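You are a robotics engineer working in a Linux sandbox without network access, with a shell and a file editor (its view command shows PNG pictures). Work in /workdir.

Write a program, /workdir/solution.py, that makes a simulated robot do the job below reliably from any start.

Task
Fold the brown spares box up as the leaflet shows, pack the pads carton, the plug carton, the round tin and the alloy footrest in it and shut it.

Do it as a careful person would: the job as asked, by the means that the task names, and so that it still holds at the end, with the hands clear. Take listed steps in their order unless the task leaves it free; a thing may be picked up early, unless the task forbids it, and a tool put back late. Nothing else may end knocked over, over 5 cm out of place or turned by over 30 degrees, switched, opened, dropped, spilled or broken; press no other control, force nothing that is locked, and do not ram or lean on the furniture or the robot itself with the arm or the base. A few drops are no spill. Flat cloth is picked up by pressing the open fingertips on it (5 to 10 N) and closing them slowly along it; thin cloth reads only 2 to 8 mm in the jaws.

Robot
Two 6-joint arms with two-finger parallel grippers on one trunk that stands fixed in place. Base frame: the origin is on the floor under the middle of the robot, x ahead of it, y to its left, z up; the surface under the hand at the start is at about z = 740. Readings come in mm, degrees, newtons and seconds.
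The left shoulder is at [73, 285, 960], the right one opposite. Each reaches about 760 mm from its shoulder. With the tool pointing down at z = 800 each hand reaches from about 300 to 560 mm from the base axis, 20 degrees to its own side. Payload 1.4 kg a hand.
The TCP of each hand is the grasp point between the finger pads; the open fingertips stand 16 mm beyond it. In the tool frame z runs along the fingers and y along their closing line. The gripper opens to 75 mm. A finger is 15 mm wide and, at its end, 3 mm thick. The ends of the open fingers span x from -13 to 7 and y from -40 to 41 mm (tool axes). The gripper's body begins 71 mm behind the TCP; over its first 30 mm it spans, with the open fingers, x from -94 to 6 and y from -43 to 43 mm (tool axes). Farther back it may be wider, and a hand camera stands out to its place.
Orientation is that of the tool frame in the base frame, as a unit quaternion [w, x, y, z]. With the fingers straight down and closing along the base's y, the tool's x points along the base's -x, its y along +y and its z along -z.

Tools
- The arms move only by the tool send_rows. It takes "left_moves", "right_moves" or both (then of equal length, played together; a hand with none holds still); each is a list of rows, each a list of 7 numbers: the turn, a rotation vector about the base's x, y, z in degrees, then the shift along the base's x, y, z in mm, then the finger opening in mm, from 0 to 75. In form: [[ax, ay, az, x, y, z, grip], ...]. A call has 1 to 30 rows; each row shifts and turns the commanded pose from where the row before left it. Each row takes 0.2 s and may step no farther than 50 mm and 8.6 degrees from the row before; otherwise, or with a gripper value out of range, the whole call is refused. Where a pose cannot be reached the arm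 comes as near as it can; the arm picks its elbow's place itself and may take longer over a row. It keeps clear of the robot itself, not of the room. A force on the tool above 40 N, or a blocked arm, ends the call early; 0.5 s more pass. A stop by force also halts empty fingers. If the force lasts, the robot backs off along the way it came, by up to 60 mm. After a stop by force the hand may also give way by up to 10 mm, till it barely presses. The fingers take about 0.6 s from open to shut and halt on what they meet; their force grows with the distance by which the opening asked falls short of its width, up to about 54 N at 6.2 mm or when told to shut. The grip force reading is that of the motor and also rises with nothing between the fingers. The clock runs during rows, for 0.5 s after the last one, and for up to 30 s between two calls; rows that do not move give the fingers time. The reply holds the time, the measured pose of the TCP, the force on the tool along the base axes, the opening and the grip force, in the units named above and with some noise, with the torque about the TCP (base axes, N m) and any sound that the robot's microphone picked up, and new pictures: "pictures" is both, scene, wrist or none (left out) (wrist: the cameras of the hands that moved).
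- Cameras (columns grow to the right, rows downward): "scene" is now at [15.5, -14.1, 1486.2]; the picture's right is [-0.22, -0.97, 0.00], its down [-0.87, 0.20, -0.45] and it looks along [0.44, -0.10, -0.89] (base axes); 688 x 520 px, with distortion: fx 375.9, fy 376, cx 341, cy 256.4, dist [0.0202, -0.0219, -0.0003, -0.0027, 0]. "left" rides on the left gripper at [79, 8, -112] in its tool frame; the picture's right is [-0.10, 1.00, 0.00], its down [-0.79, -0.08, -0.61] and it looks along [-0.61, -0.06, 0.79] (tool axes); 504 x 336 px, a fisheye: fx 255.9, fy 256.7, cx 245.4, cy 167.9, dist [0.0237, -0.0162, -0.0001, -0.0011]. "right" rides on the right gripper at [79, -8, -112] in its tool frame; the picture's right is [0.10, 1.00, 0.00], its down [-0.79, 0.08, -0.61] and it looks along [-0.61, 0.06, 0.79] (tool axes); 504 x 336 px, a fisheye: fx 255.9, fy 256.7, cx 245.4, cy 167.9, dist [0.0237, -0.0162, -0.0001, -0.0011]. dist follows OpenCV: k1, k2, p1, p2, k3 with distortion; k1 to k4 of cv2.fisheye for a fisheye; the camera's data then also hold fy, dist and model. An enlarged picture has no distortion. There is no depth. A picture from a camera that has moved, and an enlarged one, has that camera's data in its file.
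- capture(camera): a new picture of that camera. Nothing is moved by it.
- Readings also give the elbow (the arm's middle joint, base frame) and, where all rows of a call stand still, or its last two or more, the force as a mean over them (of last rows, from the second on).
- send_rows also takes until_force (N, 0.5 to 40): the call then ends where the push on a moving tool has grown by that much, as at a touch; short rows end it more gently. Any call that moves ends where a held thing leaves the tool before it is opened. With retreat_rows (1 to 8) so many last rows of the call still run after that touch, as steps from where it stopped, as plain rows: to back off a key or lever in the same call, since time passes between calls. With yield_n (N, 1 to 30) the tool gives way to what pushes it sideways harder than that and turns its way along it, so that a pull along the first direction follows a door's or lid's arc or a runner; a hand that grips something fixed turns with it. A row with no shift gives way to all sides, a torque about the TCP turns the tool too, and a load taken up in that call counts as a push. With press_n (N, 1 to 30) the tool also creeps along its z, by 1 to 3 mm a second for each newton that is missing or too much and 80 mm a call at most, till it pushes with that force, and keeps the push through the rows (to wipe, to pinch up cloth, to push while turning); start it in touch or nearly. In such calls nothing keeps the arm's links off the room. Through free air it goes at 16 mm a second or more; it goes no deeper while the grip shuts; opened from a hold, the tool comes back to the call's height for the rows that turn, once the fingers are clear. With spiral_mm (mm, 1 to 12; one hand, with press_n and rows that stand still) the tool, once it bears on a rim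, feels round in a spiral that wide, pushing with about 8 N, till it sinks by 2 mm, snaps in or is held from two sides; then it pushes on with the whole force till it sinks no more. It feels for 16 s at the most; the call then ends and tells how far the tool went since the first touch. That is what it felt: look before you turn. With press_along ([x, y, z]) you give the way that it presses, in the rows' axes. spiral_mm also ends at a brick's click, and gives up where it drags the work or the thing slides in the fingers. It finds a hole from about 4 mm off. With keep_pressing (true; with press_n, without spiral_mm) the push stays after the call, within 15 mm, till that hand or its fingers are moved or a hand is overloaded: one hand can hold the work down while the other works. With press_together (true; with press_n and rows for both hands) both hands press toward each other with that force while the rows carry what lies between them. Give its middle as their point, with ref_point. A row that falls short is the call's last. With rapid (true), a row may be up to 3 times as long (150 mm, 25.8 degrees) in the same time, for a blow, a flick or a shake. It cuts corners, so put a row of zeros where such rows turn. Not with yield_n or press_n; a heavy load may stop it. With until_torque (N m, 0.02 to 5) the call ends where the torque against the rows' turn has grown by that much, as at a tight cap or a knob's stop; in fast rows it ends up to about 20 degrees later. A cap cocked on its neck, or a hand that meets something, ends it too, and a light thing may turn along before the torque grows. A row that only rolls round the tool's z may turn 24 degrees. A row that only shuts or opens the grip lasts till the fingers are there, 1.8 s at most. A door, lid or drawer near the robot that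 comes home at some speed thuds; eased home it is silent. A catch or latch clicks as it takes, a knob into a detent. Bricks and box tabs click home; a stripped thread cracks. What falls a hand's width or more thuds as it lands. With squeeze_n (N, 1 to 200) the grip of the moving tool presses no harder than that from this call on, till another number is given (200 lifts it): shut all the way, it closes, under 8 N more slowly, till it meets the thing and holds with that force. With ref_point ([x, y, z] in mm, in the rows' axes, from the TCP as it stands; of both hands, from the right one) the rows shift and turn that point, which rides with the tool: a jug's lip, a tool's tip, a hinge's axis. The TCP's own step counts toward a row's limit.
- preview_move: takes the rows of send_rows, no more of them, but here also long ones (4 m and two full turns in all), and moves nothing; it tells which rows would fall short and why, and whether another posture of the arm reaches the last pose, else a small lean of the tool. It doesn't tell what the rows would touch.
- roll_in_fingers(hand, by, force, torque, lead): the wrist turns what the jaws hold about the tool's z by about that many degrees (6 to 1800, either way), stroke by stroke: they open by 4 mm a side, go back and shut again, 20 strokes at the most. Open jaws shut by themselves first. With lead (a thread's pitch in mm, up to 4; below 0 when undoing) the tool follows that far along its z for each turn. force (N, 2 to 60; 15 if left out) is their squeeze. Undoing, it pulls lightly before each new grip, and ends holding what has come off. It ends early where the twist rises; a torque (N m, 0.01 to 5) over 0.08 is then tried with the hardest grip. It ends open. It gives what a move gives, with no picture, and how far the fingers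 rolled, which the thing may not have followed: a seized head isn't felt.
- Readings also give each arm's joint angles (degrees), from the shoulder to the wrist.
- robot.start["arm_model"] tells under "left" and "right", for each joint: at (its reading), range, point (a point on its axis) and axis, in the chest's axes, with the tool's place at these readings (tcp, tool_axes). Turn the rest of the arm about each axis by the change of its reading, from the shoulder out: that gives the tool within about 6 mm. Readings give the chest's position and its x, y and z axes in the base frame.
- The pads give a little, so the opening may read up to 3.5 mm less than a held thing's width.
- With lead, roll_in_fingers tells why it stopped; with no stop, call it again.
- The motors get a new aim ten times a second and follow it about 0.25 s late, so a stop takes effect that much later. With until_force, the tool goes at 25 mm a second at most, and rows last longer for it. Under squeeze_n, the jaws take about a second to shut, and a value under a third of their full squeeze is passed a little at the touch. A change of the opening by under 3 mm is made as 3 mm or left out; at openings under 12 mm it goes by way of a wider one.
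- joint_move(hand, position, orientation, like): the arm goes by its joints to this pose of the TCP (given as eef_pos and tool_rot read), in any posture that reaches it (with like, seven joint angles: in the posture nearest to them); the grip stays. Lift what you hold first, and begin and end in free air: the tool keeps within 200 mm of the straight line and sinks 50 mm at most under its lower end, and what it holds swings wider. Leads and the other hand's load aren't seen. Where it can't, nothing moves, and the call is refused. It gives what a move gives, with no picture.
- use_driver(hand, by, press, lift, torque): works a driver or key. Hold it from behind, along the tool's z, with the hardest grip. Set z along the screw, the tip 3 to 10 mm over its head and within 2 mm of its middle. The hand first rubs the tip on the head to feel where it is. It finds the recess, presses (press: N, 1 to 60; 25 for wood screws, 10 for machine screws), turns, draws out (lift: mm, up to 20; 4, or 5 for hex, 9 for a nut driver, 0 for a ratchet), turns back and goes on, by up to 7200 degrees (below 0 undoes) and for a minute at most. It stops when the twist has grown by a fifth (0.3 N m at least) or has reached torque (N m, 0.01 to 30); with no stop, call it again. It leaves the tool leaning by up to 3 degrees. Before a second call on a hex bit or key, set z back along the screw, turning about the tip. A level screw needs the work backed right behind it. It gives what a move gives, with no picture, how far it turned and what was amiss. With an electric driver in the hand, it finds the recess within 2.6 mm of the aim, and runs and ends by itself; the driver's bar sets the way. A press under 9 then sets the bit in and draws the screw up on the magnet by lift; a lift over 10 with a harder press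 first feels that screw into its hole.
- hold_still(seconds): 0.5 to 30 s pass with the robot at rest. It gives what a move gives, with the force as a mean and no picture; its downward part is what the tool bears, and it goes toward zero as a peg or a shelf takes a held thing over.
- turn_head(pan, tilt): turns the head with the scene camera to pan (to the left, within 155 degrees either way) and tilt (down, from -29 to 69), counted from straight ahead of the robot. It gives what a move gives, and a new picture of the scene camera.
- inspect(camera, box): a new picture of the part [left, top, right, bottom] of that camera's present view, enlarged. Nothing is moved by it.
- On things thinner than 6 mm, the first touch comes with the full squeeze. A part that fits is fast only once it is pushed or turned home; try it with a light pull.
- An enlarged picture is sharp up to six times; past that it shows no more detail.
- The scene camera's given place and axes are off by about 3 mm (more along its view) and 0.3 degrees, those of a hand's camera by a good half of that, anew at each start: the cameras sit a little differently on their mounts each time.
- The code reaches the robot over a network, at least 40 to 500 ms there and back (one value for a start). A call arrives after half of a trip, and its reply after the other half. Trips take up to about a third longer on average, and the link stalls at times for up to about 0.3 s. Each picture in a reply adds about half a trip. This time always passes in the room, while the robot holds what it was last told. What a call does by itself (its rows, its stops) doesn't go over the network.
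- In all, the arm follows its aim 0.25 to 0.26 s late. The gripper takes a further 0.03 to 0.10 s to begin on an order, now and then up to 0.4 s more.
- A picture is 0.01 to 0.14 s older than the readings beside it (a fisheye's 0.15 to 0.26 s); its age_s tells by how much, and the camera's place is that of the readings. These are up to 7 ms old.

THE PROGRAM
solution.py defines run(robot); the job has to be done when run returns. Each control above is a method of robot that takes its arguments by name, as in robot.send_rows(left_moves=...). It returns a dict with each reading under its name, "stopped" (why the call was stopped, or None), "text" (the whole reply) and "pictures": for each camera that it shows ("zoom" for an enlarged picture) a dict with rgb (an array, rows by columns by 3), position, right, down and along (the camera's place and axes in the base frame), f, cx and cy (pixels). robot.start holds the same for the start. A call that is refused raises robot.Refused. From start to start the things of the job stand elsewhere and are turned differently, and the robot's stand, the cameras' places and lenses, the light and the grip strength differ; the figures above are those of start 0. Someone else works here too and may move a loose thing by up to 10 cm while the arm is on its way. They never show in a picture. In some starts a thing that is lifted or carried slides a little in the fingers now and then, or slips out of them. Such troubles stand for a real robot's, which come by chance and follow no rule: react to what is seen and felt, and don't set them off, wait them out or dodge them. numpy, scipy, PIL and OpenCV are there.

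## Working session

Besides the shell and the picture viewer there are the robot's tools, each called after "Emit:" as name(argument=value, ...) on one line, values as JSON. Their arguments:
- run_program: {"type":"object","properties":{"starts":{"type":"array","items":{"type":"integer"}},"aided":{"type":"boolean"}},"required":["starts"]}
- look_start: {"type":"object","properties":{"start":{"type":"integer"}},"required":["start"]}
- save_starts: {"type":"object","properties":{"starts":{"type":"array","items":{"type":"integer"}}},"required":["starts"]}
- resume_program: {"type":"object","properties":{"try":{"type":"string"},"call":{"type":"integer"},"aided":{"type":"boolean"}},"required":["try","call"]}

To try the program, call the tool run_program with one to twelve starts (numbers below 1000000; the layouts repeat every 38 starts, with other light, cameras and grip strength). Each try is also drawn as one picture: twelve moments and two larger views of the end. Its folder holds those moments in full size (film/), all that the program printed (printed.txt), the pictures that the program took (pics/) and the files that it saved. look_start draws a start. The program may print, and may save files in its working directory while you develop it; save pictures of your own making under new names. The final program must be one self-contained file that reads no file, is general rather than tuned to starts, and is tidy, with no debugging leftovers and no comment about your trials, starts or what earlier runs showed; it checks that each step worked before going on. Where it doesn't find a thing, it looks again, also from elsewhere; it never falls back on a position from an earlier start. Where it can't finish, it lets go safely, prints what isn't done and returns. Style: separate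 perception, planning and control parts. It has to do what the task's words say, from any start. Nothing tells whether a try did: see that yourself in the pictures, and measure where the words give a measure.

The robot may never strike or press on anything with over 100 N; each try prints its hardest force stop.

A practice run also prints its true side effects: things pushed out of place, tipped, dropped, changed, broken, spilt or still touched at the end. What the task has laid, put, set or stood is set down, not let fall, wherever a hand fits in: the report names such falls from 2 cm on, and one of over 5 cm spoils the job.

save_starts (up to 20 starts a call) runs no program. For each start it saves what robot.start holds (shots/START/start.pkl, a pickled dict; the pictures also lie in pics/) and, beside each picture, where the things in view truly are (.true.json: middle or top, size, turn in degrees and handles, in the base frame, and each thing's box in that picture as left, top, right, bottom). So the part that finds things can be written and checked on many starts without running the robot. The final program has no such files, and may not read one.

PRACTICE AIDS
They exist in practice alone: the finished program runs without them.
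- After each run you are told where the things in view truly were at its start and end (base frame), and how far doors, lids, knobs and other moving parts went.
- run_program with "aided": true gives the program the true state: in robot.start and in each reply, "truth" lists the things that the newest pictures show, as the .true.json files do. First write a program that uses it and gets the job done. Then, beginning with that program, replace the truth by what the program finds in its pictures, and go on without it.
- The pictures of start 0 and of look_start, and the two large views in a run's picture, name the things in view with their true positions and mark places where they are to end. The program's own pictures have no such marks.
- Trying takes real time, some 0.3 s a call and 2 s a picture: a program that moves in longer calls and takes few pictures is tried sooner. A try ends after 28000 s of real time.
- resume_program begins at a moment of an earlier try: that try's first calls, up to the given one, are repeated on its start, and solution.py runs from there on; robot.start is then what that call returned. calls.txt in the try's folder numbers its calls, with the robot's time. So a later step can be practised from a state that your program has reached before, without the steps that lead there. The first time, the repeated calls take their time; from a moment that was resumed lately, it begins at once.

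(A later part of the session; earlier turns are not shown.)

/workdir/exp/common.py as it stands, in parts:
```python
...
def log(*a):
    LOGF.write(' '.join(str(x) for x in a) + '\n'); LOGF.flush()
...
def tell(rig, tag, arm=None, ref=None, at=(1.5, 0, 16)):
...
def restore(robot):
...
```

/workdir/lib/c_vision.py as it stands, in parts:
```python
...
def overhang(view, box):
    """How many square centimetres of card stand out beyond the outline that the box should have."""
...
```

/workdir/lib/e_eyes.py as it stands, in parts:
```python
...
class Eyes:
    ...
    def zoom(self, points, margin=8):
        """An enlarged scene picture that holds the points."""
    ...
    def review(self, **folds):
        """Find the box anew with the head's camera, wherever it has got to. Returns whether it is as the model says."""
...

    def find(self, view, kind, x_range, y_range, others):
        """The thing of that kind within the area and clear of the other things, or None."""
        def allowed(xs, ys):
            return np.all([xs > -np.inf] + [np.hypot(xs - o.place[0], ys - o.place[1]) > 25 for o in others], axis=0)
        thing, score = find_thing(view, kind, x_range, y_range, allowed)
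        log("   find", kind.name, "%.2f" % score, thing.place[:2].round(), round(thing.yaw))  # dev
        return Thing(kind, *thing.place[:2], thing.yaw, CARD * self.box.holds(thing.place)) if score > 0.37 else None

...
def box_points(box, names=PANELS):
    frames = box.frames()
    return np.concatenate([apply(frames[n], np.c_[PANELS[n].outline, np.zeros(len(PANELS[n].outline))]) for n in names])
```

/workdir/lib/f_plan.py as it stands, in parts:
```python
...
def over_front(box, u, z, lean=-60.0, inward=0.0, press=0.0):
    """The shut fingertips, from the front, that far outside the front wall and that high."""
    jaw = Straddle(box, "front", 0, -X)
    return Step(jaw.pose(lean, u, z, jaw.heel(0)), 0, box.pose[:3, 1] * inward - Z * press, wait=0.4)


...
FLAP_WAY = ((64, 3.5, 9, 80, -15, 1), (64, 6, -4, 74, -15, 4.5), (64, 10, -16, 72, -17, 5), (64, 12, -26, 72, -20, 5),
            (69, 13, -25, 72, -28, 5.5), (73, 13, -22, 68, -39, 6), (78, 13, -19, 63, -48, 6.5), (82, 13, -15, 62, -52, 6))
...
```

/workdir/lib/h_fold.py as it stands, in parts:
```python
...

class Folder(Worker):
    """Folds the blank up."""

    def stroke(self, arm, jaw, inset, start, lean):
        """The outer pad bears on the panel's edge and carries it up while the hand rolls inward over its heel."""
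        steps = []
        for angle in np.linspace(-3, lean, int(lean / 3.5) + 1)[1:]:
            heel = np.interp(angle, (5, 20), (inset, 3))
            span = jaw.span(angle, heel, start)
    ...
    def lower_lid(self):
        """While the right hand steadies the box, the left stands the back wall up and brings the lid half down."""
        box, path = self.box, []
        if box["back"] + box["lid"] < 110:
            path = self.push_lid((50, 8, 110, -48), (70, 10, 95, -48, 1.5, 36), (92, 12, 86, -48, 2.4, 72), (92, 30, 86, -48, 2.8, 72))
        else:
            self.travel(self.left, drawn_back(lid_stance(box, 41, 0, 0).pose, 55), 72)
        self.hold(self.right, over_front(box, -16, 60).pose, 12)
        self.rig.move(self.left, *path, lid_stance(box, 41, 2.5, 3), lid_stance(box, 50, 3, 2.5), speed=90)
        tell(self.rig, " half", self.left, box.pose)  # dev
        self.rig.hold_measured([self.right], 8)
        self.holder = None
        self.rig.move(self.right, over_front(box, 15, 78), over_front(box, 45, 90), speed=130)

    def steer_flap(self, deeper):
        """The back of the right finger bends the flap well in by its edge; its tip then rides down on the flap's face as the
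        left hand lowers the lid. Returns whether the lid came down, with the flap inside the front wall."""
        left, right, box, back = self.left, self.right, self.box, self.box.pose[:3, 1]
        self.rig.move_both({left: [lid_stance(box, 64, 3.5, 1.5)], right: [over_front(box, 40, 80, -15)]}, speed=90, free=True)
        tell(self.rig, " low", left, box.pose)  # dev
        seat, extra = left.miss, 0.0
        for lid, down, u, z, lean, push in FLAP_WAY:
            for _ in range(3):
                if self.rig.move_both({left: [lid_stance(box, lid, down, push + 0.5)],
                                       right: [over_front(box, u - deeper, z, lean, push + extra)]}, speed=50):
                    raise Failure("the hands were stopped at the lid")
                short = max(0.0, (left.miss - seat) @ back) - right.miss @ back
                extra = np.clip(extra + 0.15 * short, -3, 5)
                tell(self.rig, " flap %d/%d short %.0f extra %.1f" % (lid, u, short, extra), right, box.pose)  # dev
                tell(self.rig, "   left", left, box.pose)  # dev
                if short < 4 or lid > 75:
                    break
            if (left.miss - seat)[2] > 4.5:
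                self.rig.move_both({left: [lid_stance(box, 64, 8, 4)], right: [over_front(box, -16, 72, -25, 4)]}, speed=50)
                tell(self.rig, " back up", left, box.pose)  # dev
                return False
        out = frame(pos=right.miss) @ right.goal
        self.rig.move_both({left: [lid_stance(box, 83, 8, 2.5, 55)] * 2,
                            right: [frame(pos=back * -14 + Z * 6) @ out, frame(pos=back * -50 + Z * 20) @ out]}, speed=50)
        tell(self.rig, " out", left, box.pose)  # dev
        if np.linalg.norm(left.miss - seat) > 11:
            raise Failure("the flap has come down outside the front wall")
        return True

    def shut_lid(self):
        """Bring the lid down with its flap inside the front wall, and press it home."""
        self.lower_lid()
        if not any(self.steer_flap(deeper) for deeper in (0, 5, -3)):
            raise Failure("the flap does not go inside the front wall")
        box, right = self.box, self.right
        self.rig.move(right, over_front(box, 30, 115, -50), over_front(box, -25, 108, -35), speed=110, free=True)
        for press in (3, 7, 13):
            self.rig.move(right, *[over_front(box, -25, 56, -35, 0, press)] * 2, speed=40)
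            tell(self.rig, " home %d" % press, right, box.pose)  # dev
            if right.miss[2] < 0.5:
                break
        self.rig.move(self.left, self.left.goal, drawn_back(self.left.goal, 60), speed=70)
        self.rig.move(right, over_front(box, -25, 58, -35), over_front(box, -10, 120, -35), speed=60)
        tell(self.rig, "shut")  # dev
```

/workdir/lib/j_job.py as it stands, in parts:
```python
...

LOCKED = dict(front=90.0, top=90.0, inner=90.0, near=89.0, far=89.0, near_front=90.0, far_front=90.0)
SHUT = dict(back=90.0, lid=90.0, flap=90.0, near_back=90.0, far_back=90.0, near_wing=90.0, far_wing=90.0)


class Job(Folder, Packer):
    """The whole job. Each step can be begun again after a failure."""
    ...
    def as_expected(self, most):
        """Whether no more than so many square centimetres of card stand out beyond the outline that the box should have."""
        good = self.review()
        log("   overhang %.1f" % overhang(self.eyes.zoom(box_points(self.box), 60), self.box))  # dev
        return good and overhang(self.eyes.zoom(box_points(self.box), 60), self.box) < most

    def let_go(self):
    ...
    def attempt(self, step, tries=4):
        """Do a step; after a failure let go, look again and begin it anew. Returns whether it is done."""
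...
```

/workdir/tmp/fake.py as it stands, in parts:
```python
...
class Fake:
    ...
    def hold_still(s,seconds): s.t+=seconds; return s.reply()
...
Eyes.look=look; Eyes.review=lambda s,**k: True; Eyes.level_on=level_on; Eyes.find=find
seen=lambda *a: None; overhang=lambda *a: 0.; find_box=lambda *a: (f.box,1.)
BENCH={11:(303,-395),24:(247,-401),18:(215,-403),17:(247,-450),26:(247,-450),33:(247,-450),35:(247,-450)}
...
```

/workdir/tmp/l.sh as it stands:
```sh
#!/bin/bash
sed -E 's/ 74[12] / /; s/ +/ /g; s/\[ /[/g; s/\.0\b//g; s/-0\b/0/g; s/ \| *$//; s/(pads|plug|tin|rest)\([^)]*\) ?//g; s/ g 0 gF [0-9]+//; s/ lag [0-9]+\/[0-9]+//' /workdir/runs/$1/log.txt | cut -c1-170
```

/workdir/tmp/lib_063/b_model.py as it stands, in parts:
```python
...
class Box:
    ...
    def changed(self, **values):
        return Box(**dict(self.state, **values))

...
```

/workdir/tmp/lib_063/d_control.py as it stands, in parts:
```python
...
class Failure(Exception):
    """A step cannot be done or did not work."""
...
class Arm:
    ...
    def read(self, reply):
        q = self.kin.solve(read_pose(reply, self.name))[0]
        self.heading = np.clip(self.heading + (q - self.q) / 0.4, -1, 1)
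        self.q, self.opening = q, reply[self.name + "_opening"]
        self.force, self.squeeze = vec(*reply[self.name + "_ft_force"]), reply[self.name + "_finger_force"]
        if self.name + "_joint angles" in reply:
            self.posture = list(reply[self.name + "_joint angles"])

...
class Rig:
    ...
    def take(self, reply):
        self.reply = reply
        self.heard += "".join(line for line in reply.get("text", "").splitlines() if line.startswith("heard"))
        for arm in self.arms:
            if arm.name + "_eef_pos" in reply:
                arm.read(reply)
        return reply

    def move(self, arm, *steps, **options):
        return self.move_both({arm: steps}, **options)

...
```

View /workdir/runs/066_start23/film.png

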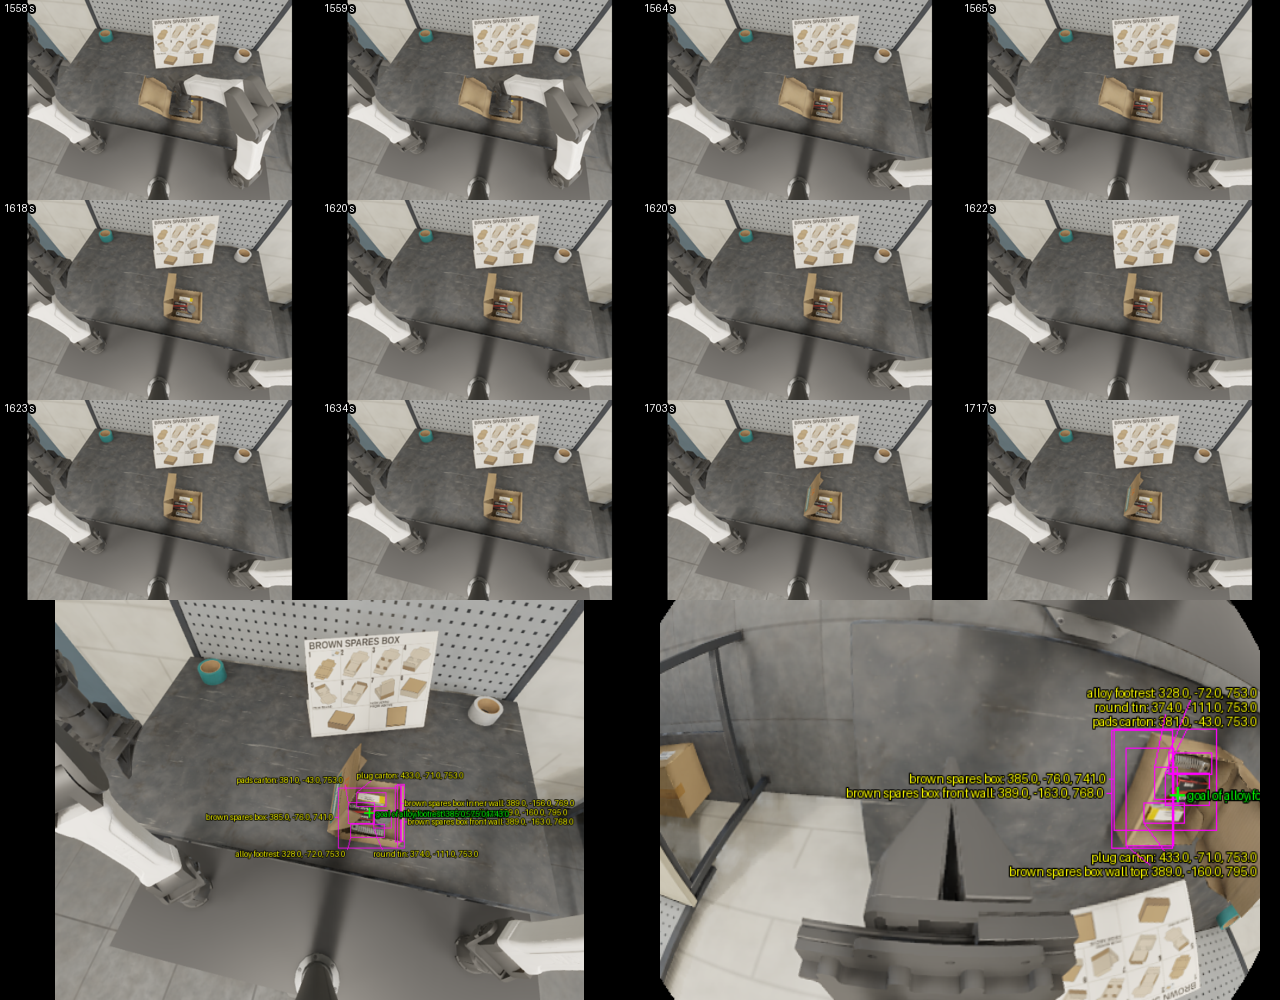

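```bash
cd /workdir && cat lib/f_plan.py
```

```text
# ======================================================================
# Planning: hand poses and paths, worked out from the box as it is seen
# ======================================================================

def hand(yaw, lean, tip, at=TIP):
    """A tool pose with its point at on tip; lean: the direction that the fingers point to, and how far from down."""
    rot = turn(vec(sind(lean[0]), -cosd(lean[0]), 0), lean[1]) @ turn(Z, yaw) @ DOWN
    return frame(rot, vec(*tip) - rot @ at)


def raised(pose, height):
    return frame(pos=Z * height) @ pose


def drawn_back(pose, length):
    return pose @ frame(pos=-Z * length)


def free_way(arm, target, grip, obstacles, speed):
    """Samples that take the arm to the target clear of the obstacles, over the top where need be."""
    def room(q):
        hulls = arm.hulls(arm.error.true_pose(q, np.zeros(6)), max(grip, arm.grip))
        return min(clearance(hulls, obstacles, 25.0), min(hull[:, 2].min() for hull in hulls[:5]) - TABLE_Z)

    needed = min(room(arm.goal_q), room(arm.joints_for(target)[0]), 25.0) - 3
    best = None
    for height in (0, 120, 190, 260, 330):
        lifted = [raised(pose, TABLE_Z + height - pose[2, 3]) for pose in (arm.goal, target)
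                  if pose[2, 3] < TABLE_Z + height - 10]
        samples = arm.swing([pose for pose in lifted if arm.margin(pose) > 0] + [target], grip, speed)
        least = min(room(q) for q, _, _ in samples)
        if least >= needed:
            return samples
        if best is None or least > best[0]:
            best = least, samples
    if best[0] <= 0 < needed:
        raise Failure("the %s arm finds no free way" % arm.name)
    return best[1]


def drag_stands(box, goal, spots, leaflet):
    """For each hand, a pose with its open fingertips on one of its spots, from which it can take the box to the goal."""
    motion = goal.pose @ inverse(box.pose)
    around = leaflet + [slab for slab in box.slabs() if slab[:, 2].max() > TABLE_Z + 12]

    def options(arm):
        poses = [hand(yaw, (yaw, lean), apply(box.pose, spot) + Z * lean / 10)
                 for spot in spots[arm] for lean in (0, 10, 20, 30) for yaw in vec(-60, -35, -15) * arm.side]
        merits = [min(8, 2 * clearance(arm.hulls(pose, 75), around, 4.0),
                      *(arm.margin(raised(end, height)) for end in (pose, motion @ pose) for height in (0, 75))) for pose in poses]
        return [(merits[n], poses[n], arm.hulls(poses[n], 75)) for n in np.argsort(-vec(*merits), kind="stable")[:12]]

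    def merit(choice):
        return min([option[0] for option in choice] + [clearance(a[2], b[2], 24.0) / 3 for a, b in zip(choice, choice[1:])])
    return {arm: option[1] for arm, option in zip(spots, max(product(*map(options, spots)), key=merit))}


def crease_moment(angle, length):
    """What a crease of this length resists with (N mm) when first bent to this angle."""
    return length / 167 * min(13.0 * angle, 250.0)


class Straddle:
    """The jaws across a crease whose inner panel lies on the bench: u runs outward from the crease, z up from the
    bench, and lean tips the hand inward. The hand camera is on the side that camera (a world direction) names, and
    tilt tips the hand to that side."""

    def __init__(self, box, name, along, camera, tilt=0.0):
        panel = PANELS[name]
        side = np.cross(Z, panel.outward)
        place = frame(np.c_[panel.outward, side, Z], panel.hinge * (1, 1, 0) + np.abs(side) * along)
        self.frame = box.frames()[panel.parent] @ place
        self.depth = {"inner": 50.9, "top": 57.6}.get(name, panel.depth)
        self.axis, self.length = -self.frame[:3, 1], np.linalg.norm(panel.outline[0] - panel.outline[-1])
        self.sense = np.sign(self.frame[:3, 1] @ camera)
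        self.rot = turn(Z, -90 * self.sense) @ DOWN @ turn(Y, -tilt)
        self.tip = TIP + X * 4.5 * (tilt > 0)

    def pose(self, lean, u, z, at):
        rot = turn(Y, -lean) @ self.rot
        return self.frame @ frame(rot, vec(u, 0, z) - rot @ at)

    def heel(self, opening):
        """The inner fingertip's outer corner, in the tool frame."""
        return self.tip - Y * self.sense * (opening / 2 + 3)

    def standing(self, lean, inset, opening, press=0.0, height=CARD, grip=None, wait=0.0, both=False, inward=0.0):
        """The inner fingertip on the inner panel, its heel inset from the crease; both: the press is shared."""
        heel, push = self.heel(opening), -Z * press - self.frame[:3, 0] * inward
        return Step(self.pose(lean, -inset, height, heel), grip, push, self.tip if both else heel, wait)

    def span(self, lean, inset, start):
        """The opening while the outer pad carries the panel's edge along from the angle start."""
        rise = min(self.depth * sind(start) + inset * sind(lean), 0.9 * self.depth)
        return np.sqrt(self.depth ** 2 - rise ** 2) + inset * cosd(lean) - 3

    def greatest_lean(self, arm, wanted, obstacles):
        for lean in range(20, wanted + 1, 2):
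            poses = [self.standing(lean, *place).pose for place in ((18, 45), (6, 3))]
            if min(map(arm.margin, poses)) < 3 or clearance(arm.hulls(poses[1], 3), obstacles, 3.0) < 3:
                return lean - 2
        return wanted


def ear_grip(box, name, angle, sense, tilt):
    """The jaws on an ear's top edge; sense 1 has the hand camera beyond the ear's free end, -1 over its crease."""
    panel = PANELS[name]
    down, outward = -PANELS[panel.parent].outward, panel.outward
    rot = np.c_[outward * sense, np.cross(down, outward * sense), down] @ turn(Y, -tilt)
    place, rest = (box.changed(**{panel.parent: side, name: angle}).frames()[name]
                   for side in (84, np.interp(angle, (0, 60), (box[panel.parent], 82))))
    rot, spot = place[:3, :3] @ rot, apply(rest, -down * 123 + outward * 120 + Z * CARD / 2)
    torque = place[:3, :3] @ panel.axis * crease_moment(angle, 48) / 1000
    return Step(frame(rot, spot - rot @ TIP), None, np.r_[0, 0, 0, torque])


def ear_fold(box, name):
    """Three lists of waypoints: the open jaws come down astride the side behind its back ear and sweep the ear round;
    they shut on both; they let the ear out again while the outer finger backs the side."""
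    jaw = Straddle(box, PANELS[name].parent, 0, Y, 20)

    def step(y, u, z, opening, sweep=0.0, wait=0.0):
        pose = frame(pos=box.pose[:3, 1] * y) @ jaw.pose(0, u, z, jaw.tip)
        return Step(pose, opening, -box.pose[:3, 1] * sweep, wait=wait)
    sweep = (116, -1, 80, 44), (116, -1, 31, 44), (85, -1, 31, 44, 1), (62, -5, 31, 44, 2), (52, -4, 31, 26, 1)
    shut = (52, -1, 31, 0), (52, -1, 31, 0, 0, 1.2)
    leave = (52, -9, 31, 30, 0, 0.6), (100, -9, 32, 34), (104, -9, 85, 34)
    return [[step(*row) for row in rows] for rows in (sweep, shut, leave)]


FRONT_GRIP = -45.0
PALM = vec(-90, 0, -71)


def front_step(box, u, z, lean, opening, inward, down):
    """A waypoint at the front wall: the inner fingertip's place, lean and opening, and the push inward and down."""
    jaw = Straddle(box, "front", FRONT_GRIP, -X)
    pose = jaw.pose(lean, u, z, jaw.heel(max(opening, 9 * (u < 0)) - 3))
    return Step(pose, opening, -jaw.frame[:3, 0] * inward - Z * down, jaw.heel(opening), 0.4)


def front_wedge(box):
    """The shut fingers go under the front strip like a wedge, stand the wall upright and let it spring back."""
    places = ((125, 70, 0, 0), (125, 17, 0, 0), (95, 11, 0, 0), (74, 10, 0, 0), (60, 10, 3, 0), (48, 11, 5, -1),
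              (40, 19, 5, -2), (32, 31, 4, -3), (21, 40, 5, -2), (10, 43, 5, -1), (2, 44, 6, 0),
              (24, 38, 1, 0), (52, 30, 0, 0), (78, 36, 0, 0), (90, 110, 0, 0))
    return [front_step(box, u, z, -48, 0, inward, down) for u, z, inward, down in places]


def front_roll(box):
    """Four lists of waypoints: the open jaws come to the half raised wall and stand it upright, by the strip's face or, if
    the strip is bent far over already, by the wall's; the outer finger backs it while the inner one rolls the strip over
    the ears and down; the jaws shut on the double wall."""
    into_jaw = inverse(Straddle(box, "front", 0, -X).frame)

    def on_inner(top, inner, reach, front=90):
        place = box.changed(front=front, top=top, inner=inner).frames()["inner"]
        return apply(into_jaw @ place, PANELS["inner"].hinge * Y - Y * reach)[::2]
    if box["top"] + box["inner"] > 82:
        enter = (50, 136, -48, 66, 0, 0), (18, 78, -48, 66, 0, 0)
        rise = [(36 * cosd(front) - 44, 36 * sind(front) + 50, -48, 66, 6, 0) for front in (55, 70, 90)]
    else:
        start = min(box["front"], 46)
        enter = [(*(on_inner(2, 45, 28, start) + shift), -48, 46, 0, 0) for shift in ((32, 55), (20, 0))]
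        rise = [(*on_inner(2, inner, 30, front), -48, 46, inward, down) for front, inner, inward, down in
                ((start + 3, 50, 1, -0.5), (60, 56, 3, 0), (75, 63, 3.5, 2), (88, 74, 3, 4))]
    roll = ((*on_inner(28, 72, 30), -20, 36, 2.5, 9), (*on_inner(40, 75, 32), -8, 36, 1, 13),
            (*on_inner(52, 78, 34), -2, 33, 0, 15), (*on_inner(62, 78, 36), 0, 29, 0, 15))
    shut = (-21, 28, 0, 20, 0, 9), (-11, 26, 0, 9, 0, 3), (-8, 25, 0, 0, 0, 1)
    return [[front_step(box, *row) for row in rows] for rows in (enter, rise, roll, shut)]


def hem_press(box, tip, rise, press, grip=None):
    """The jaws, their tip left in its place on the double wall, tipped along the wall till the palm is at this height."""
    reach = PALM - TIP
    level = np.degrees(np.arcsin((TABLE_Z + rise - tip[2]) / np.linalg.norm(reach)))
    rot = Straddle(box, "front", 0, -X, level - np.degrees(np.arctan(reach[2] / reach[0]))).pose(0, 0, 0, TIP)[:3, :3]
    return Step(frame(rot, tip - rot @ TIP), grip, -Z * press, PALM, 0.4)


def flap_grip(box, back, lid):
    """The jaws on the faces of the lid's flap."""
    jaw, place = Straddle(box, "back", 0, -X, 18), box.changed(back=back, lid=lid).frames()["flap"]
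    u, _, z = apply(inverse(jaw.frame) @ place, PANELS["flap"].hinge + Y * 22)
    return jaw.pose(back + lid + min(box["flap"], 58) - 90, u, z, TIP)


def lid_touch(box, back, lid, reach, lean, push=1.2, opening=0):
    """The front fingertip on the outside of the lid, reach from its crease, pushing on it."""
    jaw, place = Straddle(box, "back", 0, -X), box.changed(back=back, lid=lid).frames()["lid"]
    u, _, z = apply(inverse(jaw.frame) @ place, (PANELS["lid"].hinge + Y * reach) * Y)
    return Step(jaw.pose(lean, u, z, jaw.heel(opening)), opening, place[:3, 2] * push, jaw.heel(opening))


def lid_stance(box, lid, down, forward, at=45.0):
    """The open fingertips square on the lid, the rear one by its crease: they set the lid's angle and hold the box down.
    Their push acts that far from the crease."""
    jaw = Straddle(box, "back", 0, -X)
    pose = lid_touch(box, 91, lid, 87, lid - 89, opening=72).pose
    return Step(pose, 72, -Z * down - box.pose[:3, 1] * forward, jaw.heel(72) + Y * jaw.sense * (87 - at), 0.4)


def over_front(box, u, z, lean=-60.0, inward=0.0, press=0.0):
    """The shut fingertips, from the front, that far outside the front wall and that high."""
    jaw = Straddle(box, "front", 0, -X)
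    return Step(jaw.pose(lean, u, z, jaw.heel(0)), 0, box.pose[:3, 1] * inward - Z * press, wait=0.4)


# The lid's angle and the press on it; the other hand's place, height, lean and push at the flap.
FLAP_WAY = ((64, 3.5, 9, 80, -15, 1), (64, 6, -4, 74, -15, 4.5), (64, 10, -16, 72, -17, 5), (64, 12, -26, 72, -20, 5),
            (69, 13, -25, 72, -28, 5.5), (73, 13, -22, 68, -39, 6), (78, 13, -19, 63, -48, 6.5), (82, 13, -15, 62, -52, 6))
WORK_EDGE = -250.0
PACKING = {"pads carton": (-3, 36), "plug carton": (52, 2), "round tin": (-3, -42), "alloy footrest": (-55, 2)}
HOVER = 60.0


def out_of_the_way(arm, thing, bench, reach, spare):
    """Whether the thing lies on the bench beside the folding work, with mm to spare, where the hand takes it from above."""
    low, high = thing.hull().min(0) - spare, thing.hull().max(0) + spare / 2
    return (high[1] < WORK_EDGE + 7 and low[1] > bench[1] + 4 and low[0] > bench[0] + 4 and thing.place[0] > 255
            and np.linalg.norm((thing.place - arm.kin.base)[:2]) < reach)


def parking_places(arm, thing, bench, others):
    """Places out of the way, filled from the near side, that leave the jaws room round this thing and the others."""
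    places = [Thing(thing.kind, x, y, yaw) for x in np.arange(280, 570, 12.0) for y in np.arange(-280, -440, -12.0)
              for yaw in range(0, 360, 30)]
    places.sort(key=lambda p: p.place[0] + abs(p.place[1] + 304) + 30 * abs(cosd(p.yaw)) + abs(wrap(p.yaw - thing.yaw)) / 9)
    free = []
    for beside, reach in ((26, 470), (17, 505)):
        for place in places:
            if len(free) < 150 and out_of_the_way(arm, place, bench, reach, 14) and min(
                    clearance([place.hull(beside)], [other.hull() for other in others], 1.0),
                    clearance([place.hull()], [other.hull(beside) for other in others], 1.0)) > 0.5:
                free.append(place)
    return free


def packing_places(box, kind, anywhere):
    """The thing's place in the box, lying either way round, then places a little off it and, if need be, all the others."""
    x, y = PACKING[kind.name]
    places = [(x + dx, y + dy, yaw) for dx, dy in ((0, 0), (4, 0), (-4, 0), (0, -6), (8, -3), (-8, -3)) for yaw in (90, 270)]
    if anywhere:
        places += sorted((place for place in product(range(-60, 61, 15), range(-56, 57, 14), (90, 270, 0, 180))
                          if np.abs(Thing(kind, *place).hull()[:, :2]).max() < 74), key=lambda p: np.hypot(p[0] - x, p[1] - y))
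    return [Thing(kind, *apply(box.pose, (x, y, 0))[:2], box["yaw"] + yaw, CARD) for x, y, yaw in places]


def grasps(thing, steepest):
    """Ways to take the thing, the plainest first: the thing as the jaws face it, and the tool's pose in its frame."""
    length, width, _ = thing.kind.size
    options = []
    for yaw in range(0, 360, 15 if thing.kind.round else 180):
        for lean in (0, 12, -12, 24, -24, 36, -36, 46, -46):
            for tilt in (0,) if width > 30 else (0, 12, -12, 22, -22):
                for shift in (0,) if thing.kind.round else (0, length / 4, -length / 4):
                    rot = turn(X, tilt) @ turn(Y, lean) @ DOWN
                    grasp = frame(rot, vec(shift, 0, 13 + 0.2 * abs(tilt)) - rot @ (TIP - 8 * Z))
                    cost = abs(lean) + 3 * abs(tilt) + abs(shift)
                    options.append((cost + abs(wrap(thing.yaw + yaw - 45)) / 25, thing.turned(thing.yaw + yaw), grasp))
    return [option[1:] for option in sorted(options, key=lambda option: option[0]) if option[0] < steepest]


def hand_fits(arm, pose, opening, obstacles, room):
    """Whether the hand can come down to this pose along its fingers."""
    if min(arm.margin(drawn_back(pose, back), arm.stand_room) for back in (0, HOVER)) < 2:
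        return False
    hulls = arm.hulls(pose, opening)
    return (min(hull[:, 2].min() for hull in hulls[2:]) > TABLE_Z + 12 and clearance(hulls[:2], obstacles, room) >= room
            and clearance(hulls[2:], obstacles, 8.0) >= 8)


def carry_way(arm, grasp, thing, target, obstacles):
    """Tool poses that carry the thing level and as low as is clear to over the target, or None."""
    swing = wrap(target.yaw - thing.yaw)
    for height in (32, 74):
        for angle in (swing, swing - 360 * np.sign(swing)):
            stops = [Thing(thing.kind, *(thing.place + (target.place - thing.place) * share)[:2], thing.yaw + angle * share, height)
                     for share in np.linspace(0, 1, 9)]
            if all(arm.margin(stop.pose @ grasp) > 1 for stop in stops) and all(
                    clearance([stop.hull()] + arm.hulls(stop.pose @ grasp, 50)[2:], obstacles, 8.0) >= 8 for stop in stops):
                return [stop.pose @ grasp for stop in stops]
    return None


def plan_transfer(arm, thing, targets, obstacles, steepest):
    """The thing as the jaws face it, the grasp, the opening to come down with and the target; None if there is no way."""
    width = thing.kind.size[1]
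    standing = [hull for hull in obstacles if hull[:, 2].max() > TABLE_Z + 6]
    for faced, grasp in grasps(thing, steepest):
        for opening in (width + 22, width + 13):
            if hand_fits(arm, faced.pose @ grasp, opening, standing, 2.0):
                for target in targets:
                    if (clearance([target.hull()], standing, 2.0) >= 2 and hand_fits(arm, target.pose @ grasp, width + 9, standing, 0.5)
                            and carry_way(arm, grasp, faced, target, standing)):
                        return faced, grasp, opening, target
                break
    return None


def frees(arm, thing, shift, bench, obstacles):
    """Whether the thing slides clear by this shift, to a place on the bench where the hand can take it."""
    end = Thing(thing.kind, *(thing.place + shift)[:2], thing.yaw)
    return (np.all(end.hull().min(0)[:2] > np.add(bench, 4)) and clearance([np.r_[thing.hull(-4), end.hull(-4)]], obstacles, 1.0) > 0.5
            and any(hand_fits(arm, faced.pose @ grasp, thing.kind.size[1] + 17, obstacles, 2.0) for faced, grasp in grasps(end, 30)))


def rake_way(arm, thing, bench, obstacles):
    """The shut fingers behind a thing that cannot be taken where it lies, and their shift that brings it nearer or into the
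    open; None if there is no way."""
    standing = [hull for hull in obstacles if hull[:, 2].max() > TABLE_Z + 6]
    out = (thing.place - arm.kin.base) * (1, 1, 0)
    across = thing.pose[:3, 1] * np.sign(thing.pose[:3, 1] @ out)
    inward = -across if across @ unit(out) > 0.7 and not thing.kind.round else -unit(out)
    nearer = [110 * inward] if np.linalg.norm(out) > 480 else []
    aside = [turn(Z, thing.yaw + angle)[:, 0] * length for length in (85, 120, 150) for angle in range(0, 360, 90)]
    for shift in nearer + [shift for shift in aside if frees(arm, thing, shift - 11 * unit(shift), bench, standing)]:
        way = unit(shift)
        tip = thing.place - way * (((thing.place - thing.hull()) @ way).max() + 11) + Z * 11
        for lean, yaw in product((25, 10, 35, 42, 48, 53), (90, -90)):
            pose = hand(azimuth(-way) + yaw, (azimuth(out), lean), tip)
            if hand_fits(arm, pose, 0, standing, 2.0) and arm.margin(frame(pos=shift) @ pose) > 2:
                return pose, shift
    return None
```

```bash
cd /workdir && for r in runs/064_* runs/065_*; do echo $r; grep -E "\] (flap|out|home|low|half|shut|back up)|TROUBLE" $r/log.txt | sed -E 's/ g [0-9.]+ gF [0-9]+//; s/rot \[[^]]*\] //; s/lag [0-9/]+ //' | cut -c1-130; done | head -120; grep -n "def overhang" -A22 lib/c_vision.py
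```

```text
runs/064_start23
[1585.3] half l tip [ 4 53 85] off [ 4 3 -0] F [-6 7 3] | lid=51 back=91 far_back=93 far_wing=98 
[1591.7] low l tip [ 4 46 76] off [ 4 3 -0] F [-5 6 5] | lid=65 near_wing=96 
[1593.4] flap 64/9 short -2 extra -0.4 left [-0 -0 0] lid 65 flap 60 back 91 r tip [ -0 -100  84] off [-0 3 -0] F [ 1 0 -5] |  
[1595.1] flap 64/-4 short 3 extra 0.2 left [-1 -0 0] lid 65 flap 72 back 91 r tip [ 0 -91 76] off [ 0 -2 -2] F [-3 -5 0] | flap=72
[1596.6] flap 64/-16 short 6 extra 1.0 left [-0 -1 1] lid 65 flap 88 back 91 r tip [ -0 -81 69] off [-0 -4 -7] F [ 1 -4 -1] | flap
[1598.2] flap 64/-16 short 3 extra 1.5 left [-0 -1 1] lid 64 flap 92 back 91 r tip [ -0 -78 68] off [-0 -1 -8] F [-1 -4 -1] | flap
[1599.8] flap 64/-26 short -7 extra 0.5 left [-0 -1 1] lid 65 flap 119 back 91 r tip [ -1 -58 72] off [-1 9 -4] F [ 0 -3 -0] | fla
[1601.6] flap 69/-25 short -7 extra -0.5 left [-0 -2 2] lid 70 flap 124 back 91 r tip [ -2 -59 73] off [-2 9 -2] F [ 1 -2 1] | fla
[1603.7] flap 73/-22 short -5 extra -1.2 left [-0 -2 1] lid 74 flap 119 back 91 r tip [ -2 -65 70] off [-2 6 -2] F [-1 -2 2] | fla
[1605.7] flap 78/-19 short -2 extra -1.6 left [-0 -2 1] lid 80 flap 113 back 91 r tip [ -3 -70 62] off [-3 4 -4] F [-3 -2 2] | fla
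[1613.5] low l tip [ 2 43 75] off [ 2 -0 -1] F [ 8 -3 3] | lid=72 flap=70 
[1615.5] flap 64/9 short -3 extra -0.5 left [-0 0 0] lid 72 flap 73 back 91 r tip [ 2 -91 75] off [2 4 2] F [-8 -2 1] | flap=73 
[1617.1] flap 64/-4 short -5 extra -1.3 left [-0 0 0] lid 72 flap 102 back 90 r tip [ 2 -74 69] off [2 7 2] F [-7 -5 1] | flap=102
[1618.6] flap 64/-16 short 0 extra -1.3 left [-0 0 1] lid 72 flap 112 back 90 r tip [ 2 -68 69] off [2 2 4] F [ 0 -4 4] | flap=112
[1620.2] flap 64/-26 short 10 extra 0.2 left [-0 3 1] lid 78 flap 111 back 87 r tip [ 2 -65 64] off [ 2 -6 -1] F [-0 -6 4] | lid=7
[1621.8] flap 64/-26 short 10 extra 1.7 left [-1 3 1] lid 78 flap 111 back 86 r tip [ 2 -65 63] off [ 2 -5 -2] F [ 0 -7 3] | far_b
[1623.4] flap 64/-26 short 10 extra 3.3 left [-1 3 1] lid 78 flap 111 back 86 r tip [ 1 -64 63] off [ 1 -5 -2] F [-1 -6 4] |  
[1625.2] flap 69/-25 short 4 extra 3.9 left [0 5 1] lid 77 flap 122 back 86 r tip [ 1 -56 67] off [1 4 3] F [ 1 -6 3] | flap=122 
[1627.2] flap 73/-22 short -4 extra 3.3 left [0 5 1] lid 79 flap 132 back 86 r tip [ 0 -51 64] off [ 0 12 4] F [ 0 -3 2] | (385 -8
[1629.2] flap 78/-19 short -7 extra 2.2 left [0 2 2] lid 79 flap 136 back 90 r tip [ -0 -54 55] off [-0 12 0] F [ 1 -3 1] | flap=1
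[1636.9] low l tip [ 1 44 76] off [ 1 1 -0] F [ 7 -4 4] | lid=69 flap=78 back=90 
[1638.7] flap 64/9 short -5 extra -0.7 left [-0 -0 0] lid 69 flap 78 back 90 r tip [ 3 -98 75] off [3 5 2] F [-7 -1 0] |  
[1640.3] flap 64/-4 short -7 extra -1.7 left [-1 -0 0] lid 71 flap 89 back 90 r tip [ 4 -81 71] off [4 8 4] F [-5 -2 1] | flap=89 
[1641.9] flap 64/-16 short -4 extra -2.3 left [-0 -1 1] lid 72 flap 105 back 90 r tip [ 4 -72 68] off [4 6 3] F [-2 -3 1] | rest(3
[1643.5] flap 64/-26 short 0 extra -2.3 left [ 0 -1 1] lid 73 flap 114 back 90 r tip [ 3 -67 66] off [3 1 1] F [-1 -4 3] | flap=11
[1645.3] flap 69/-25 short -3 extra -2.7 left [0 0 1] lid 73 flap 118 back 90 r tip [ 2 -64 66] off [3 4 1] F [-1 -1 2] | flap=118
[1647.3] flap 73/-22 short -4 extra -3.0 left [ 0 -0 1] lid 76 flap 115 back 90 r tip [ 1 -66 59] off [ 1 5 -1] F [-2 -1 2] | plug
[1649.3] flap 78/-19 short -3 extra -3.0 left [ 0 -0 2] lid 80 flap 112 back 90 r tip [ 0 -69 54] off [ 0 4 -1] F [-4 -1 2] | flap
[1656.8] low l tip [ 1 43 75] off [ 1 0 -1] F [ 5 -2 2] | flap=95 
[1658.9] flap 64/9 short -3 extra -0.4 left [-0 -0 0] lid 74 flap 95 back 90 r tip [ -1 -91 85] off [-1 3 1] F [-4 -1 -3] |  
[1660.5] flap 64/-4 short -5 extra -1.2 left [-1 -0 0] lid 74 flap 99 back 90 r tip [ 3 -74 83] off [3 7 4] F [-5 -5 1] | flap=99 
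[1662.2] flap 64/-16 short 4 extra -0.6 left [-1 -0 1] lid 76 flap 108 back 90 r tip [ 3 -72 79] off [ 3 -2 3] F [-1 -5 3] | flap=
[1663.7] flap 64/-26 short 13 extra 1.2 left [-1 2 1] lid 80 flap 110 back 86 r tip [ 2 -68 76] off [ 2 -9 -0] F [ 2 -6 3] | flap=
[1665.3] flap 64/-26 short 13 extra 3.1 left [-1 2 1] lid 80 flap 110 back 86 r tip [ 2 -67 75] off [ 2 -8 -1] F [ 1 -8 3] |  
[1666.9] flap 64/-26 short 13 extra 5.0 left [-1 2 1] lid 81 flap 110 back 86 r tip [ 2 -67 75] off [ 2 -7 -1] F [ 4 -8 3] |  
[1668.7] flap 69/-25 short 10 extra 5.0 left [-1 8 -0] lid 80 flap 119 back 86 r tip [ 0 -59 77] off [0 1 2] F [-1 -7 4] | (383 -7
[1670.4] flap 69/-25 short 10 extra 5.0 left [-1 8 -0] lid 80 flap 120 back 86 r tip [ 0 -59 78] off [0 2 2] F [-1 -8 4] |  
[1672.0] flap 69/-25 short 10 extra 5.0 left [-2 8 -0] lid 80 flap 120 back 86 r tip [ -0 -58 77] off [-0 2 2] F [-2 -8 3] |  
[1674.2] flap 73/-22 short 6 extra 5.0 left [-2 9 0] lid 82 flap 130 back 87 r tip [ -1 -57 73] off [-1 6 2] F [ 0 -7 4] | flap=13
[1675.8] flap 73/-22 short 6 extra 5.0 left [-2 9 0] lid 82 flap 130 back 87 r tip [ -1 -56 73] off [-1 7 2] F [ 1 -8 3] |  
[1677.3] flap 73/-22 short 5 extra 5.0 left [-2 9 0] lid 82 flap 130 back 87 r tip [ -1 -56 73] off [-1 7 2] F [ 0 -7 3] |  
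[1679.3] flap 78/-19 short 3 extra 5.0 left [-3 9 1] lid 84 flap 133 back 87 r tip [ -1 -56 65] off [-1 9 -0] F [-1 -6 2] | (382 -
[1687.1] low l tip [-3 49 75] off [-3 6 -1] F [ 6 -3 2] | lid=73 flap=78 back=90 
[1689.1] flap 64/9 short -5 extra -0.7 r tip [ 4 -94 82] off [4 5 3] F [-6 -1 1] |  
[1690.8] flap 64/-4 short -9 extra -2.1 r tip [ 4 -75 78] off [ 4 11 5] F [-6 -3 2] | flap=84 
[1692.5] flap 64/-16 short 0 extra -2.1 r tip [ 4 -72 77] off [4 1 6] F [-1 -4 6] | flap=87 
[1694.0] flap 64/-26 short 10 extra -0.6 r tip [ 3 -72 75] off [ 3 -8 4] F [ 2 -5 6] |  
[1695.6] flap 64/-26 short 10 extra 0.8 r tip [ 3 -71 75] off [ 3 -8 4] F [ 3 -6 7] |  
[1697.3] flap 64/-26 short 10 extra 2.3 r tip [ 3 -71 75] off [ 3 -7 4] F [ 2 -9 6] | flap=88 
[1699.1] flap 69/-25 short -5 extra 1.6 r tip [ 2 -55 73] off [2 9 2] F [ 2 -4 3] | flap=124 lid=76 back=88 
[1701.2] flap 73/-22 short -9 extra 0.2 r tip [ 2 -55 69] off [ 2 12 3] F [-0 -2 1] | flap=130 back=90 
[1703.1] flap 78/-19 short -7 extra -0.9 r tip [ -0 -61 59] off [-0 9 -2] F [-1 -1 2] | flap=122 lid=81 
[1704.8] flap 82/-15 short -3 extra -1.3 r tip [ -0 -69 58] off [-0 4 -2] F [-5 -2 2] | flap=100 lid=84 
[1707.3] out l tip [-2 43 59] off [-2 5 -2] F [-7 9 7] | lid=90 flap=90 
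[1712.5] home 3 r tip [ -1 -65 49] off [-1 -0 -5] F [ 1 -0 4] | flap=88 lid=92 
[1718.0] shut | back=88 
runs/065_start23
[1585.2] half l tip [ 4 53 85] off [ 4 4 -0] F [-5 6 4] | lid=51 back=91 far_wing=98 
[1591.7] low l tip [ 4 46 76] off [ 4 3 -0] F [-7 6 5] | lid=65 
[1593.6] flap 64/9 short -1 extra -0.1 r tip [ 1 -97 79] off [1 1 0] F [-7 -3 0] |  
[1595.2] flap 64/-4 short 2 extra 0.2 r tip [ 1 -86 70] off [ 1 -0 -4] F [-5 -6 -2] | flap=80 
[1596.8] flap 64/-16 short 3 extra 0.6 r tip [ 0 -74 65] off [ 0 -1 -6] F [ 0 -4 -0] | flap=97 
[1598.4] flap 64/-26 short -2 extra 0.3 r tip [ -0 -59 67] off [ 0 4 -4] F [ 2 -3 0] | flap=117 
[1600.3] flap 69/-25 short -5 extra -0.4 r tip [ -1 -58 69] off [-1 7 -1] F [-1 -1 2] | flap=124 lid=70 
TROUBLE forced
TROUBLE the box is not seen clearly
103:def overhang(view, box):
104-    """How many square centimetres of card stand out beyond the outline that the box should have."""
105-    scale, half = 0.5, 200
106-    ranges = [(box[axis] - half / scale, box[axis] + (half + 0.5) / scale) for axis in "xy"]
107-    card = top_view(view, card_mask(view.rgb).astype(np.float32), *ranges, TABLE_Z, scale)[0] > 0.5
108-    shape = cv2.dilate(shadow(box, view.pose[:3, 3], scale, half), np.ones((5, 5)))
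109-    labels = cv2.connectedComponents((card | (shape > 0)).astype(np.uint8))[1]
110-    beyond = ((labels == labels[half, half]) & (shape == 0)).astype(np.uint8)
111-    return cv2.morphologyEx(beyond, cv2.MORPH_OPEN, np.ones((2, 2))).sum() / scale ** 2 / 100
112-
113-
114-class Fit:
115-    """Fits the box's edges to a picture. free: the box's unknowns with their spreads;
116-    camera: the spreads (mm, degrees) of the camera's own pose, if that is unknown too."""
117-
118-    def __init__(self, view, box, free=None, camera=None, blocked=None, pivot=None, skip=()):
119-        self.view, self.start, self.blocked = view, box, blocked
120-        self.used = np.array([name not in skip for name in PANELS])[EDGE_PANEL]
121-        self.names = list(free or {})
122-        spreads = [free[name] for name in self.names]
123-        self.spreads = vec(*spreads, *(np.repeat(camera, 3) if camera else ()))
124-        self.values = np.zeros(len(self.spreads))
125-        self.pivot = view.pose[:3, 3] if pivot is None else pivot
```

```bash
cd /workdir && grep -h "overhang" runs/06[34]_*/log.txt | tr '\n' ' '; python3 - <<'E'
p='lib/h_fold.py'; s=open(p).read()
s=s.replace('''        """While the right hand steadies the box, the left stands the back wall up and brings the lid half down."""''',
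'''        """While the right hand steadies the box, the left stands the back wall up and brings the lid half down. A lid that
        has been bent before may sink too far, so the right hand lifts it on its way out."""''')
s=s.replace('''        self.rig.move(self.right, over_front(box, 15, 78), over_front(box, 45, 90), speed=130)
''','''        way = ((-14, 95), (-10, 128), (20, 122), (50, 100)) if box["lid"] > 20 else ((15, 78), (45, 90))
        self.rig.move(self.right, *(over_front(box, u, z) for u, z in way), speed=130)
        tell(self.rig, " lifted", self.right, box.pose)  # dev
''')
s=s.replace('''        if np.linalg.norm(left.miss - seat) > 11:
            raise Failure("the flap has come down outside the front wall")
        return True
''','''        if np.linalg.norm(left.miss - seat) > 11:
            raise Failure("the lid has not come down")
        return True
''')
s=s.replace('''        self.rig.move(right, over_front(box, 30, 115, -50), over_front(box, -25, 108, -35), speed=110, free=True)
''','''        self.rig.move(right, over_front(box, 45, 125, -50), speed=110, free=True)
        if self.eyes.overhang(**SHUT) > 12:
            raise Failure("the flap has come down outside the front wall")
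        self.rig.move(right, over_front(box, -25, 108, -35), speed=110, free=True)
''')
s=s.replace('''class Folder(Worker):''','''LOCKED = dict(front=90.0, top=90.0, inner=90.0, near=89.0, far=89.0, near_front=90.0, far_front=90.0)
SHUT = dict(back=90.0, lid=90.0, flap=90.0, near_back=90.0, far_back=90.0, near_wing=90.0, far_wing=90.0)


class Folder(Worker):''')
open(p,'w').write(s)
p='lib/j_job.py'; s=open(p).read()
s=s.replace('''LOCKED = dict(front=90.0, top=90.0, inner=90.0, near=89.0, far=89.0, near_front=90.0, far_front=90.0)
SHUT = dict(back=90.0, lid=90.0, flap=90.0, near_back=90.0, far_back=90.0, near_wing=90.0, far_wing=90.0)


''','')
s=s.replace('''        good = self.review()
        log("   overhang %.1f" % overhang(self.eyes.zoom(box_points(self.box), 60), self.box))  # dev
        return good and overhang(self.eyes.zoom(box_points(self.box), 60), self.box) < most
''','''        good = self.review()
        return self.eyes.overhang() < most and good
''')
open(p,'w').write(s)
p='lib/e_eyes.py'; s=open(p).read()
s=s.replace('''    def find(self, view, kind''','''    def overhang(self, **folds):
        """How many square centimetres of card stand out beyond the outline that the box has with these folds."""
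        box = self.box.changed(**folds)
        area = card_beyond(self.zoom(box_points(box), 60), box)
        log("   overhang %.1f" % area)  # dev
        return area

    def find(self, view, kind''')
open(p,'w').write(s)
p='lib/c_vision.py'; s=open(p).read()
s=s.replace("def overhang(view, box):","def card_beyond(view, box):")
open(p,'w').write(s)
s=open('tmp/fake.py').read().replace("overhang=lambda *a: 0.","card_beyond=lambda *a: 0.")
open('tmp/fake.py','w').write(s)
E
cat > exp/lid.py <<'E'
def run(robot):
    job = restore(robot)
    stance, count, way = lid_stance, [0], FLAP_WAY
    close = job.close
    def closing():
        count[0] += 1; log('ATTEMPT', count[0])
        globals()['FLAP_WAY'] = [(l, d, 30, z + 8, lean, 0) for l, d, u, z, lean, p in way] if count[0] == 1 else way
        close()
    def once(box, lid, *a):
        if lid == 73 and count[0] == 2:
            raise Failure("forced")
        return stance(box, lid, *a)
    globals()['lid_stance'] = once
    job.attempt(closing, 4)
    job.attempt(job.let_go); job.rig.take(job.rig.robot.hold_still(seconds=10)); tell(job.rig, 'end')
E
tmp/build.sh exp/lid.py runs/056_start23/ck_16_615.pkl
```

```text
   overhang 0.0    overhang 0.0    overhang 0.0    overhang 0.0    overhang 0.0    overhang 83.4    overhang 101.0    overhang 0.0    overhang 111.1    overhang 111.2    overhang 106.3    overhang 109.4    overhang 0.0    overhang 0.0    overhang 120.9    overhang 120.0    overhang 0.0    overhang 102.2    overhang 88.8    overhang 0.0    overhang 81.8    overhang 89.3    overhang 86.5    overhang 0.0    overhang 118.3    overhang 89.1    overhang 0.0    overhang 64.7    overhang 148.2    overhang 90.3    overhang 0.0    overhang 87.1    overhang 138.2    overhang 90.7    overhang 0.0 
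```

Emit:
resume_program(try="056_start23", call=615, aided=true)

```text
start 23: the program ran to its end; ended at 1855 s after 145 calls; force stops 0; side effects: none; picture: runs/067_start23/film.png
truly, at the start (base frame, mm): brown spares box middle [452.0, 61.0, 741.0], turned -5.0 degrees; pads carton middle [259.0, -254.0, 750.0], turned 86.0 degrees; brown spares box inside top [452.0, 62.0, 743.0], turned -5.0 degrees; plug carton middle [587.0, -304.0, 750.0], turned -89.0 degrees; round tin middle [416.0, -264.0, 750.0], turned -146.0 degrees; alloy footrest middle [343.0, -297.0, 750.0], turned -91.0 degrees; brown spares box left front ear middle [325.0, -42.0, 741.0], turned to -0.0 degrees (shut 90.0, open 0.0); brown spares box left side middle [334.0, 70.0, 741.0], turned to 0.0 degrees (shut 90.0, open 0.0); brown spares box front wall middle [443.0, -52.0, 741.0], turned to -0.0 degrees (shut 90.0, open 0.0); brown spares box wall top middle [440.0, -82.0, 741.0], turned to -0.0 degrees (shut 90.0, open 0.0); brown spares box left back ear middle [344.0, 182.0, 741.0], turned to 0.0 degrees (shut 90.0, open 0.0); brown spares box inner wall middle [438.0, -111.0, 741.0], turned to -0.0 degrees (shut 90.0, open 0.0); brown spares box back wall middle [461.0, 173.0, 741.0], turned to -0.0 degrees (shut 90.0, open 0.0); brown spares box right front ear middle [560.0, -61.0, 741.0], turned to -0.0 degrees (shut 90.0, open 0.0); brown spares box right side middle [570.0, 51.0, 741.0], turned to 0.0 degrees (shut 90.0, open 0.0); brown spares box left lid wing middle [363.0, 293.0, 741.0], turned to 0.0 degrees (shut 90.0, open 0.0)
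truly, at the end (base frame, mm): brown spares box middle [390.0, -164.0, 741.0], turned 4.0 degrees; pads carton middle [384.0, -127.0, 753.0], turned 94.0 degrees; brown spares box inside top [390.0, -163.0, 743.0], turned 4.0 degrees; plug carton middle [447.0, -175.0, 753.0], turned 84.0 degrees; round tin middle [380.0, -196.0, 753.0], turned -58.0 degrees; alloy footrest middle [323.0, -185.0, 753.0], turned -72.0 degrees; brown spares box left front ear middle [334.0, -252.0, 769.0], turned to 89.6 degrees (shut 90.0, open 0.0); brown spares box wall top middle [396.0, -248.0, 795.0], turned to 85.7 degrees (shut 90.0, open 0.0); brown spares box front wall middle [396.0, -251.0, 768.0], turned to 89.5 degrees (shut 90.0, open 0.0); brown spares box inner wall middle [396.0, -244.0, 769.0], turned to 93.5 degrees (shut 90.0, open 0.0); brown spares box left side middle [298.0, -171.0, 768.0], turned to 88.9 degrees (shut 90.0, open 0.0); brown spares box lid flap middle [383.0, -67.0, 943.0], turned to -5.9 degrees (shut 90.0, open 0.0); brown spares box left lid wing middle [299.0, -73.0, 841.0], turned to 96.0 degrees (shut 90.0, open 0.0)
truly, parts that move: brown spares box left front ear turns from 90 (shut) to 0 (open) degrees: -0 at the start, -0 to 90.9 on the way, 89.6 at the end; brown spares box left side turns from 90 (shut) to 0 (open) degrees: 0 at the start, 0 to 91.5 on the way, 88.9 at the end; brown spares box front wall turns from 90 (shut) to 0 (open) degrees: -0 at the start, -0 to 90.5 on the way, 89.5 at the end; brown spares box wall top turns from 90 (shut) to 0 (open) degrees: -0 at the start, -0 to 88.5 on the way, 85.7 at the end; brown spares box left back ear turns from 90 (shut) to 0 (open) degrees: 0 at the start, 0 to 155.3 on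 the way, 97 at the end; brown spares box inner wall turns from 90 (shut) to 0 (open) degrees: -0 at the start, -0 to 93.5 on the way, 93.5 at the end; brown spares box back wall turns from 90 (shut) to 0 (open) degrees: -0 at the start, -0 to 90.6 on the way, 31.3 at the end; brown spares box right front ear turns from 90 (shut) to 0 (open) degrees: -0 at the start, -0 to -0 on the way, -0 at the end
Trouble: the flap has come down outside the front wall
Trouble: forced
Trouble: the flap does not go inside the front wall
Trouble: the box is not seen clearly
```

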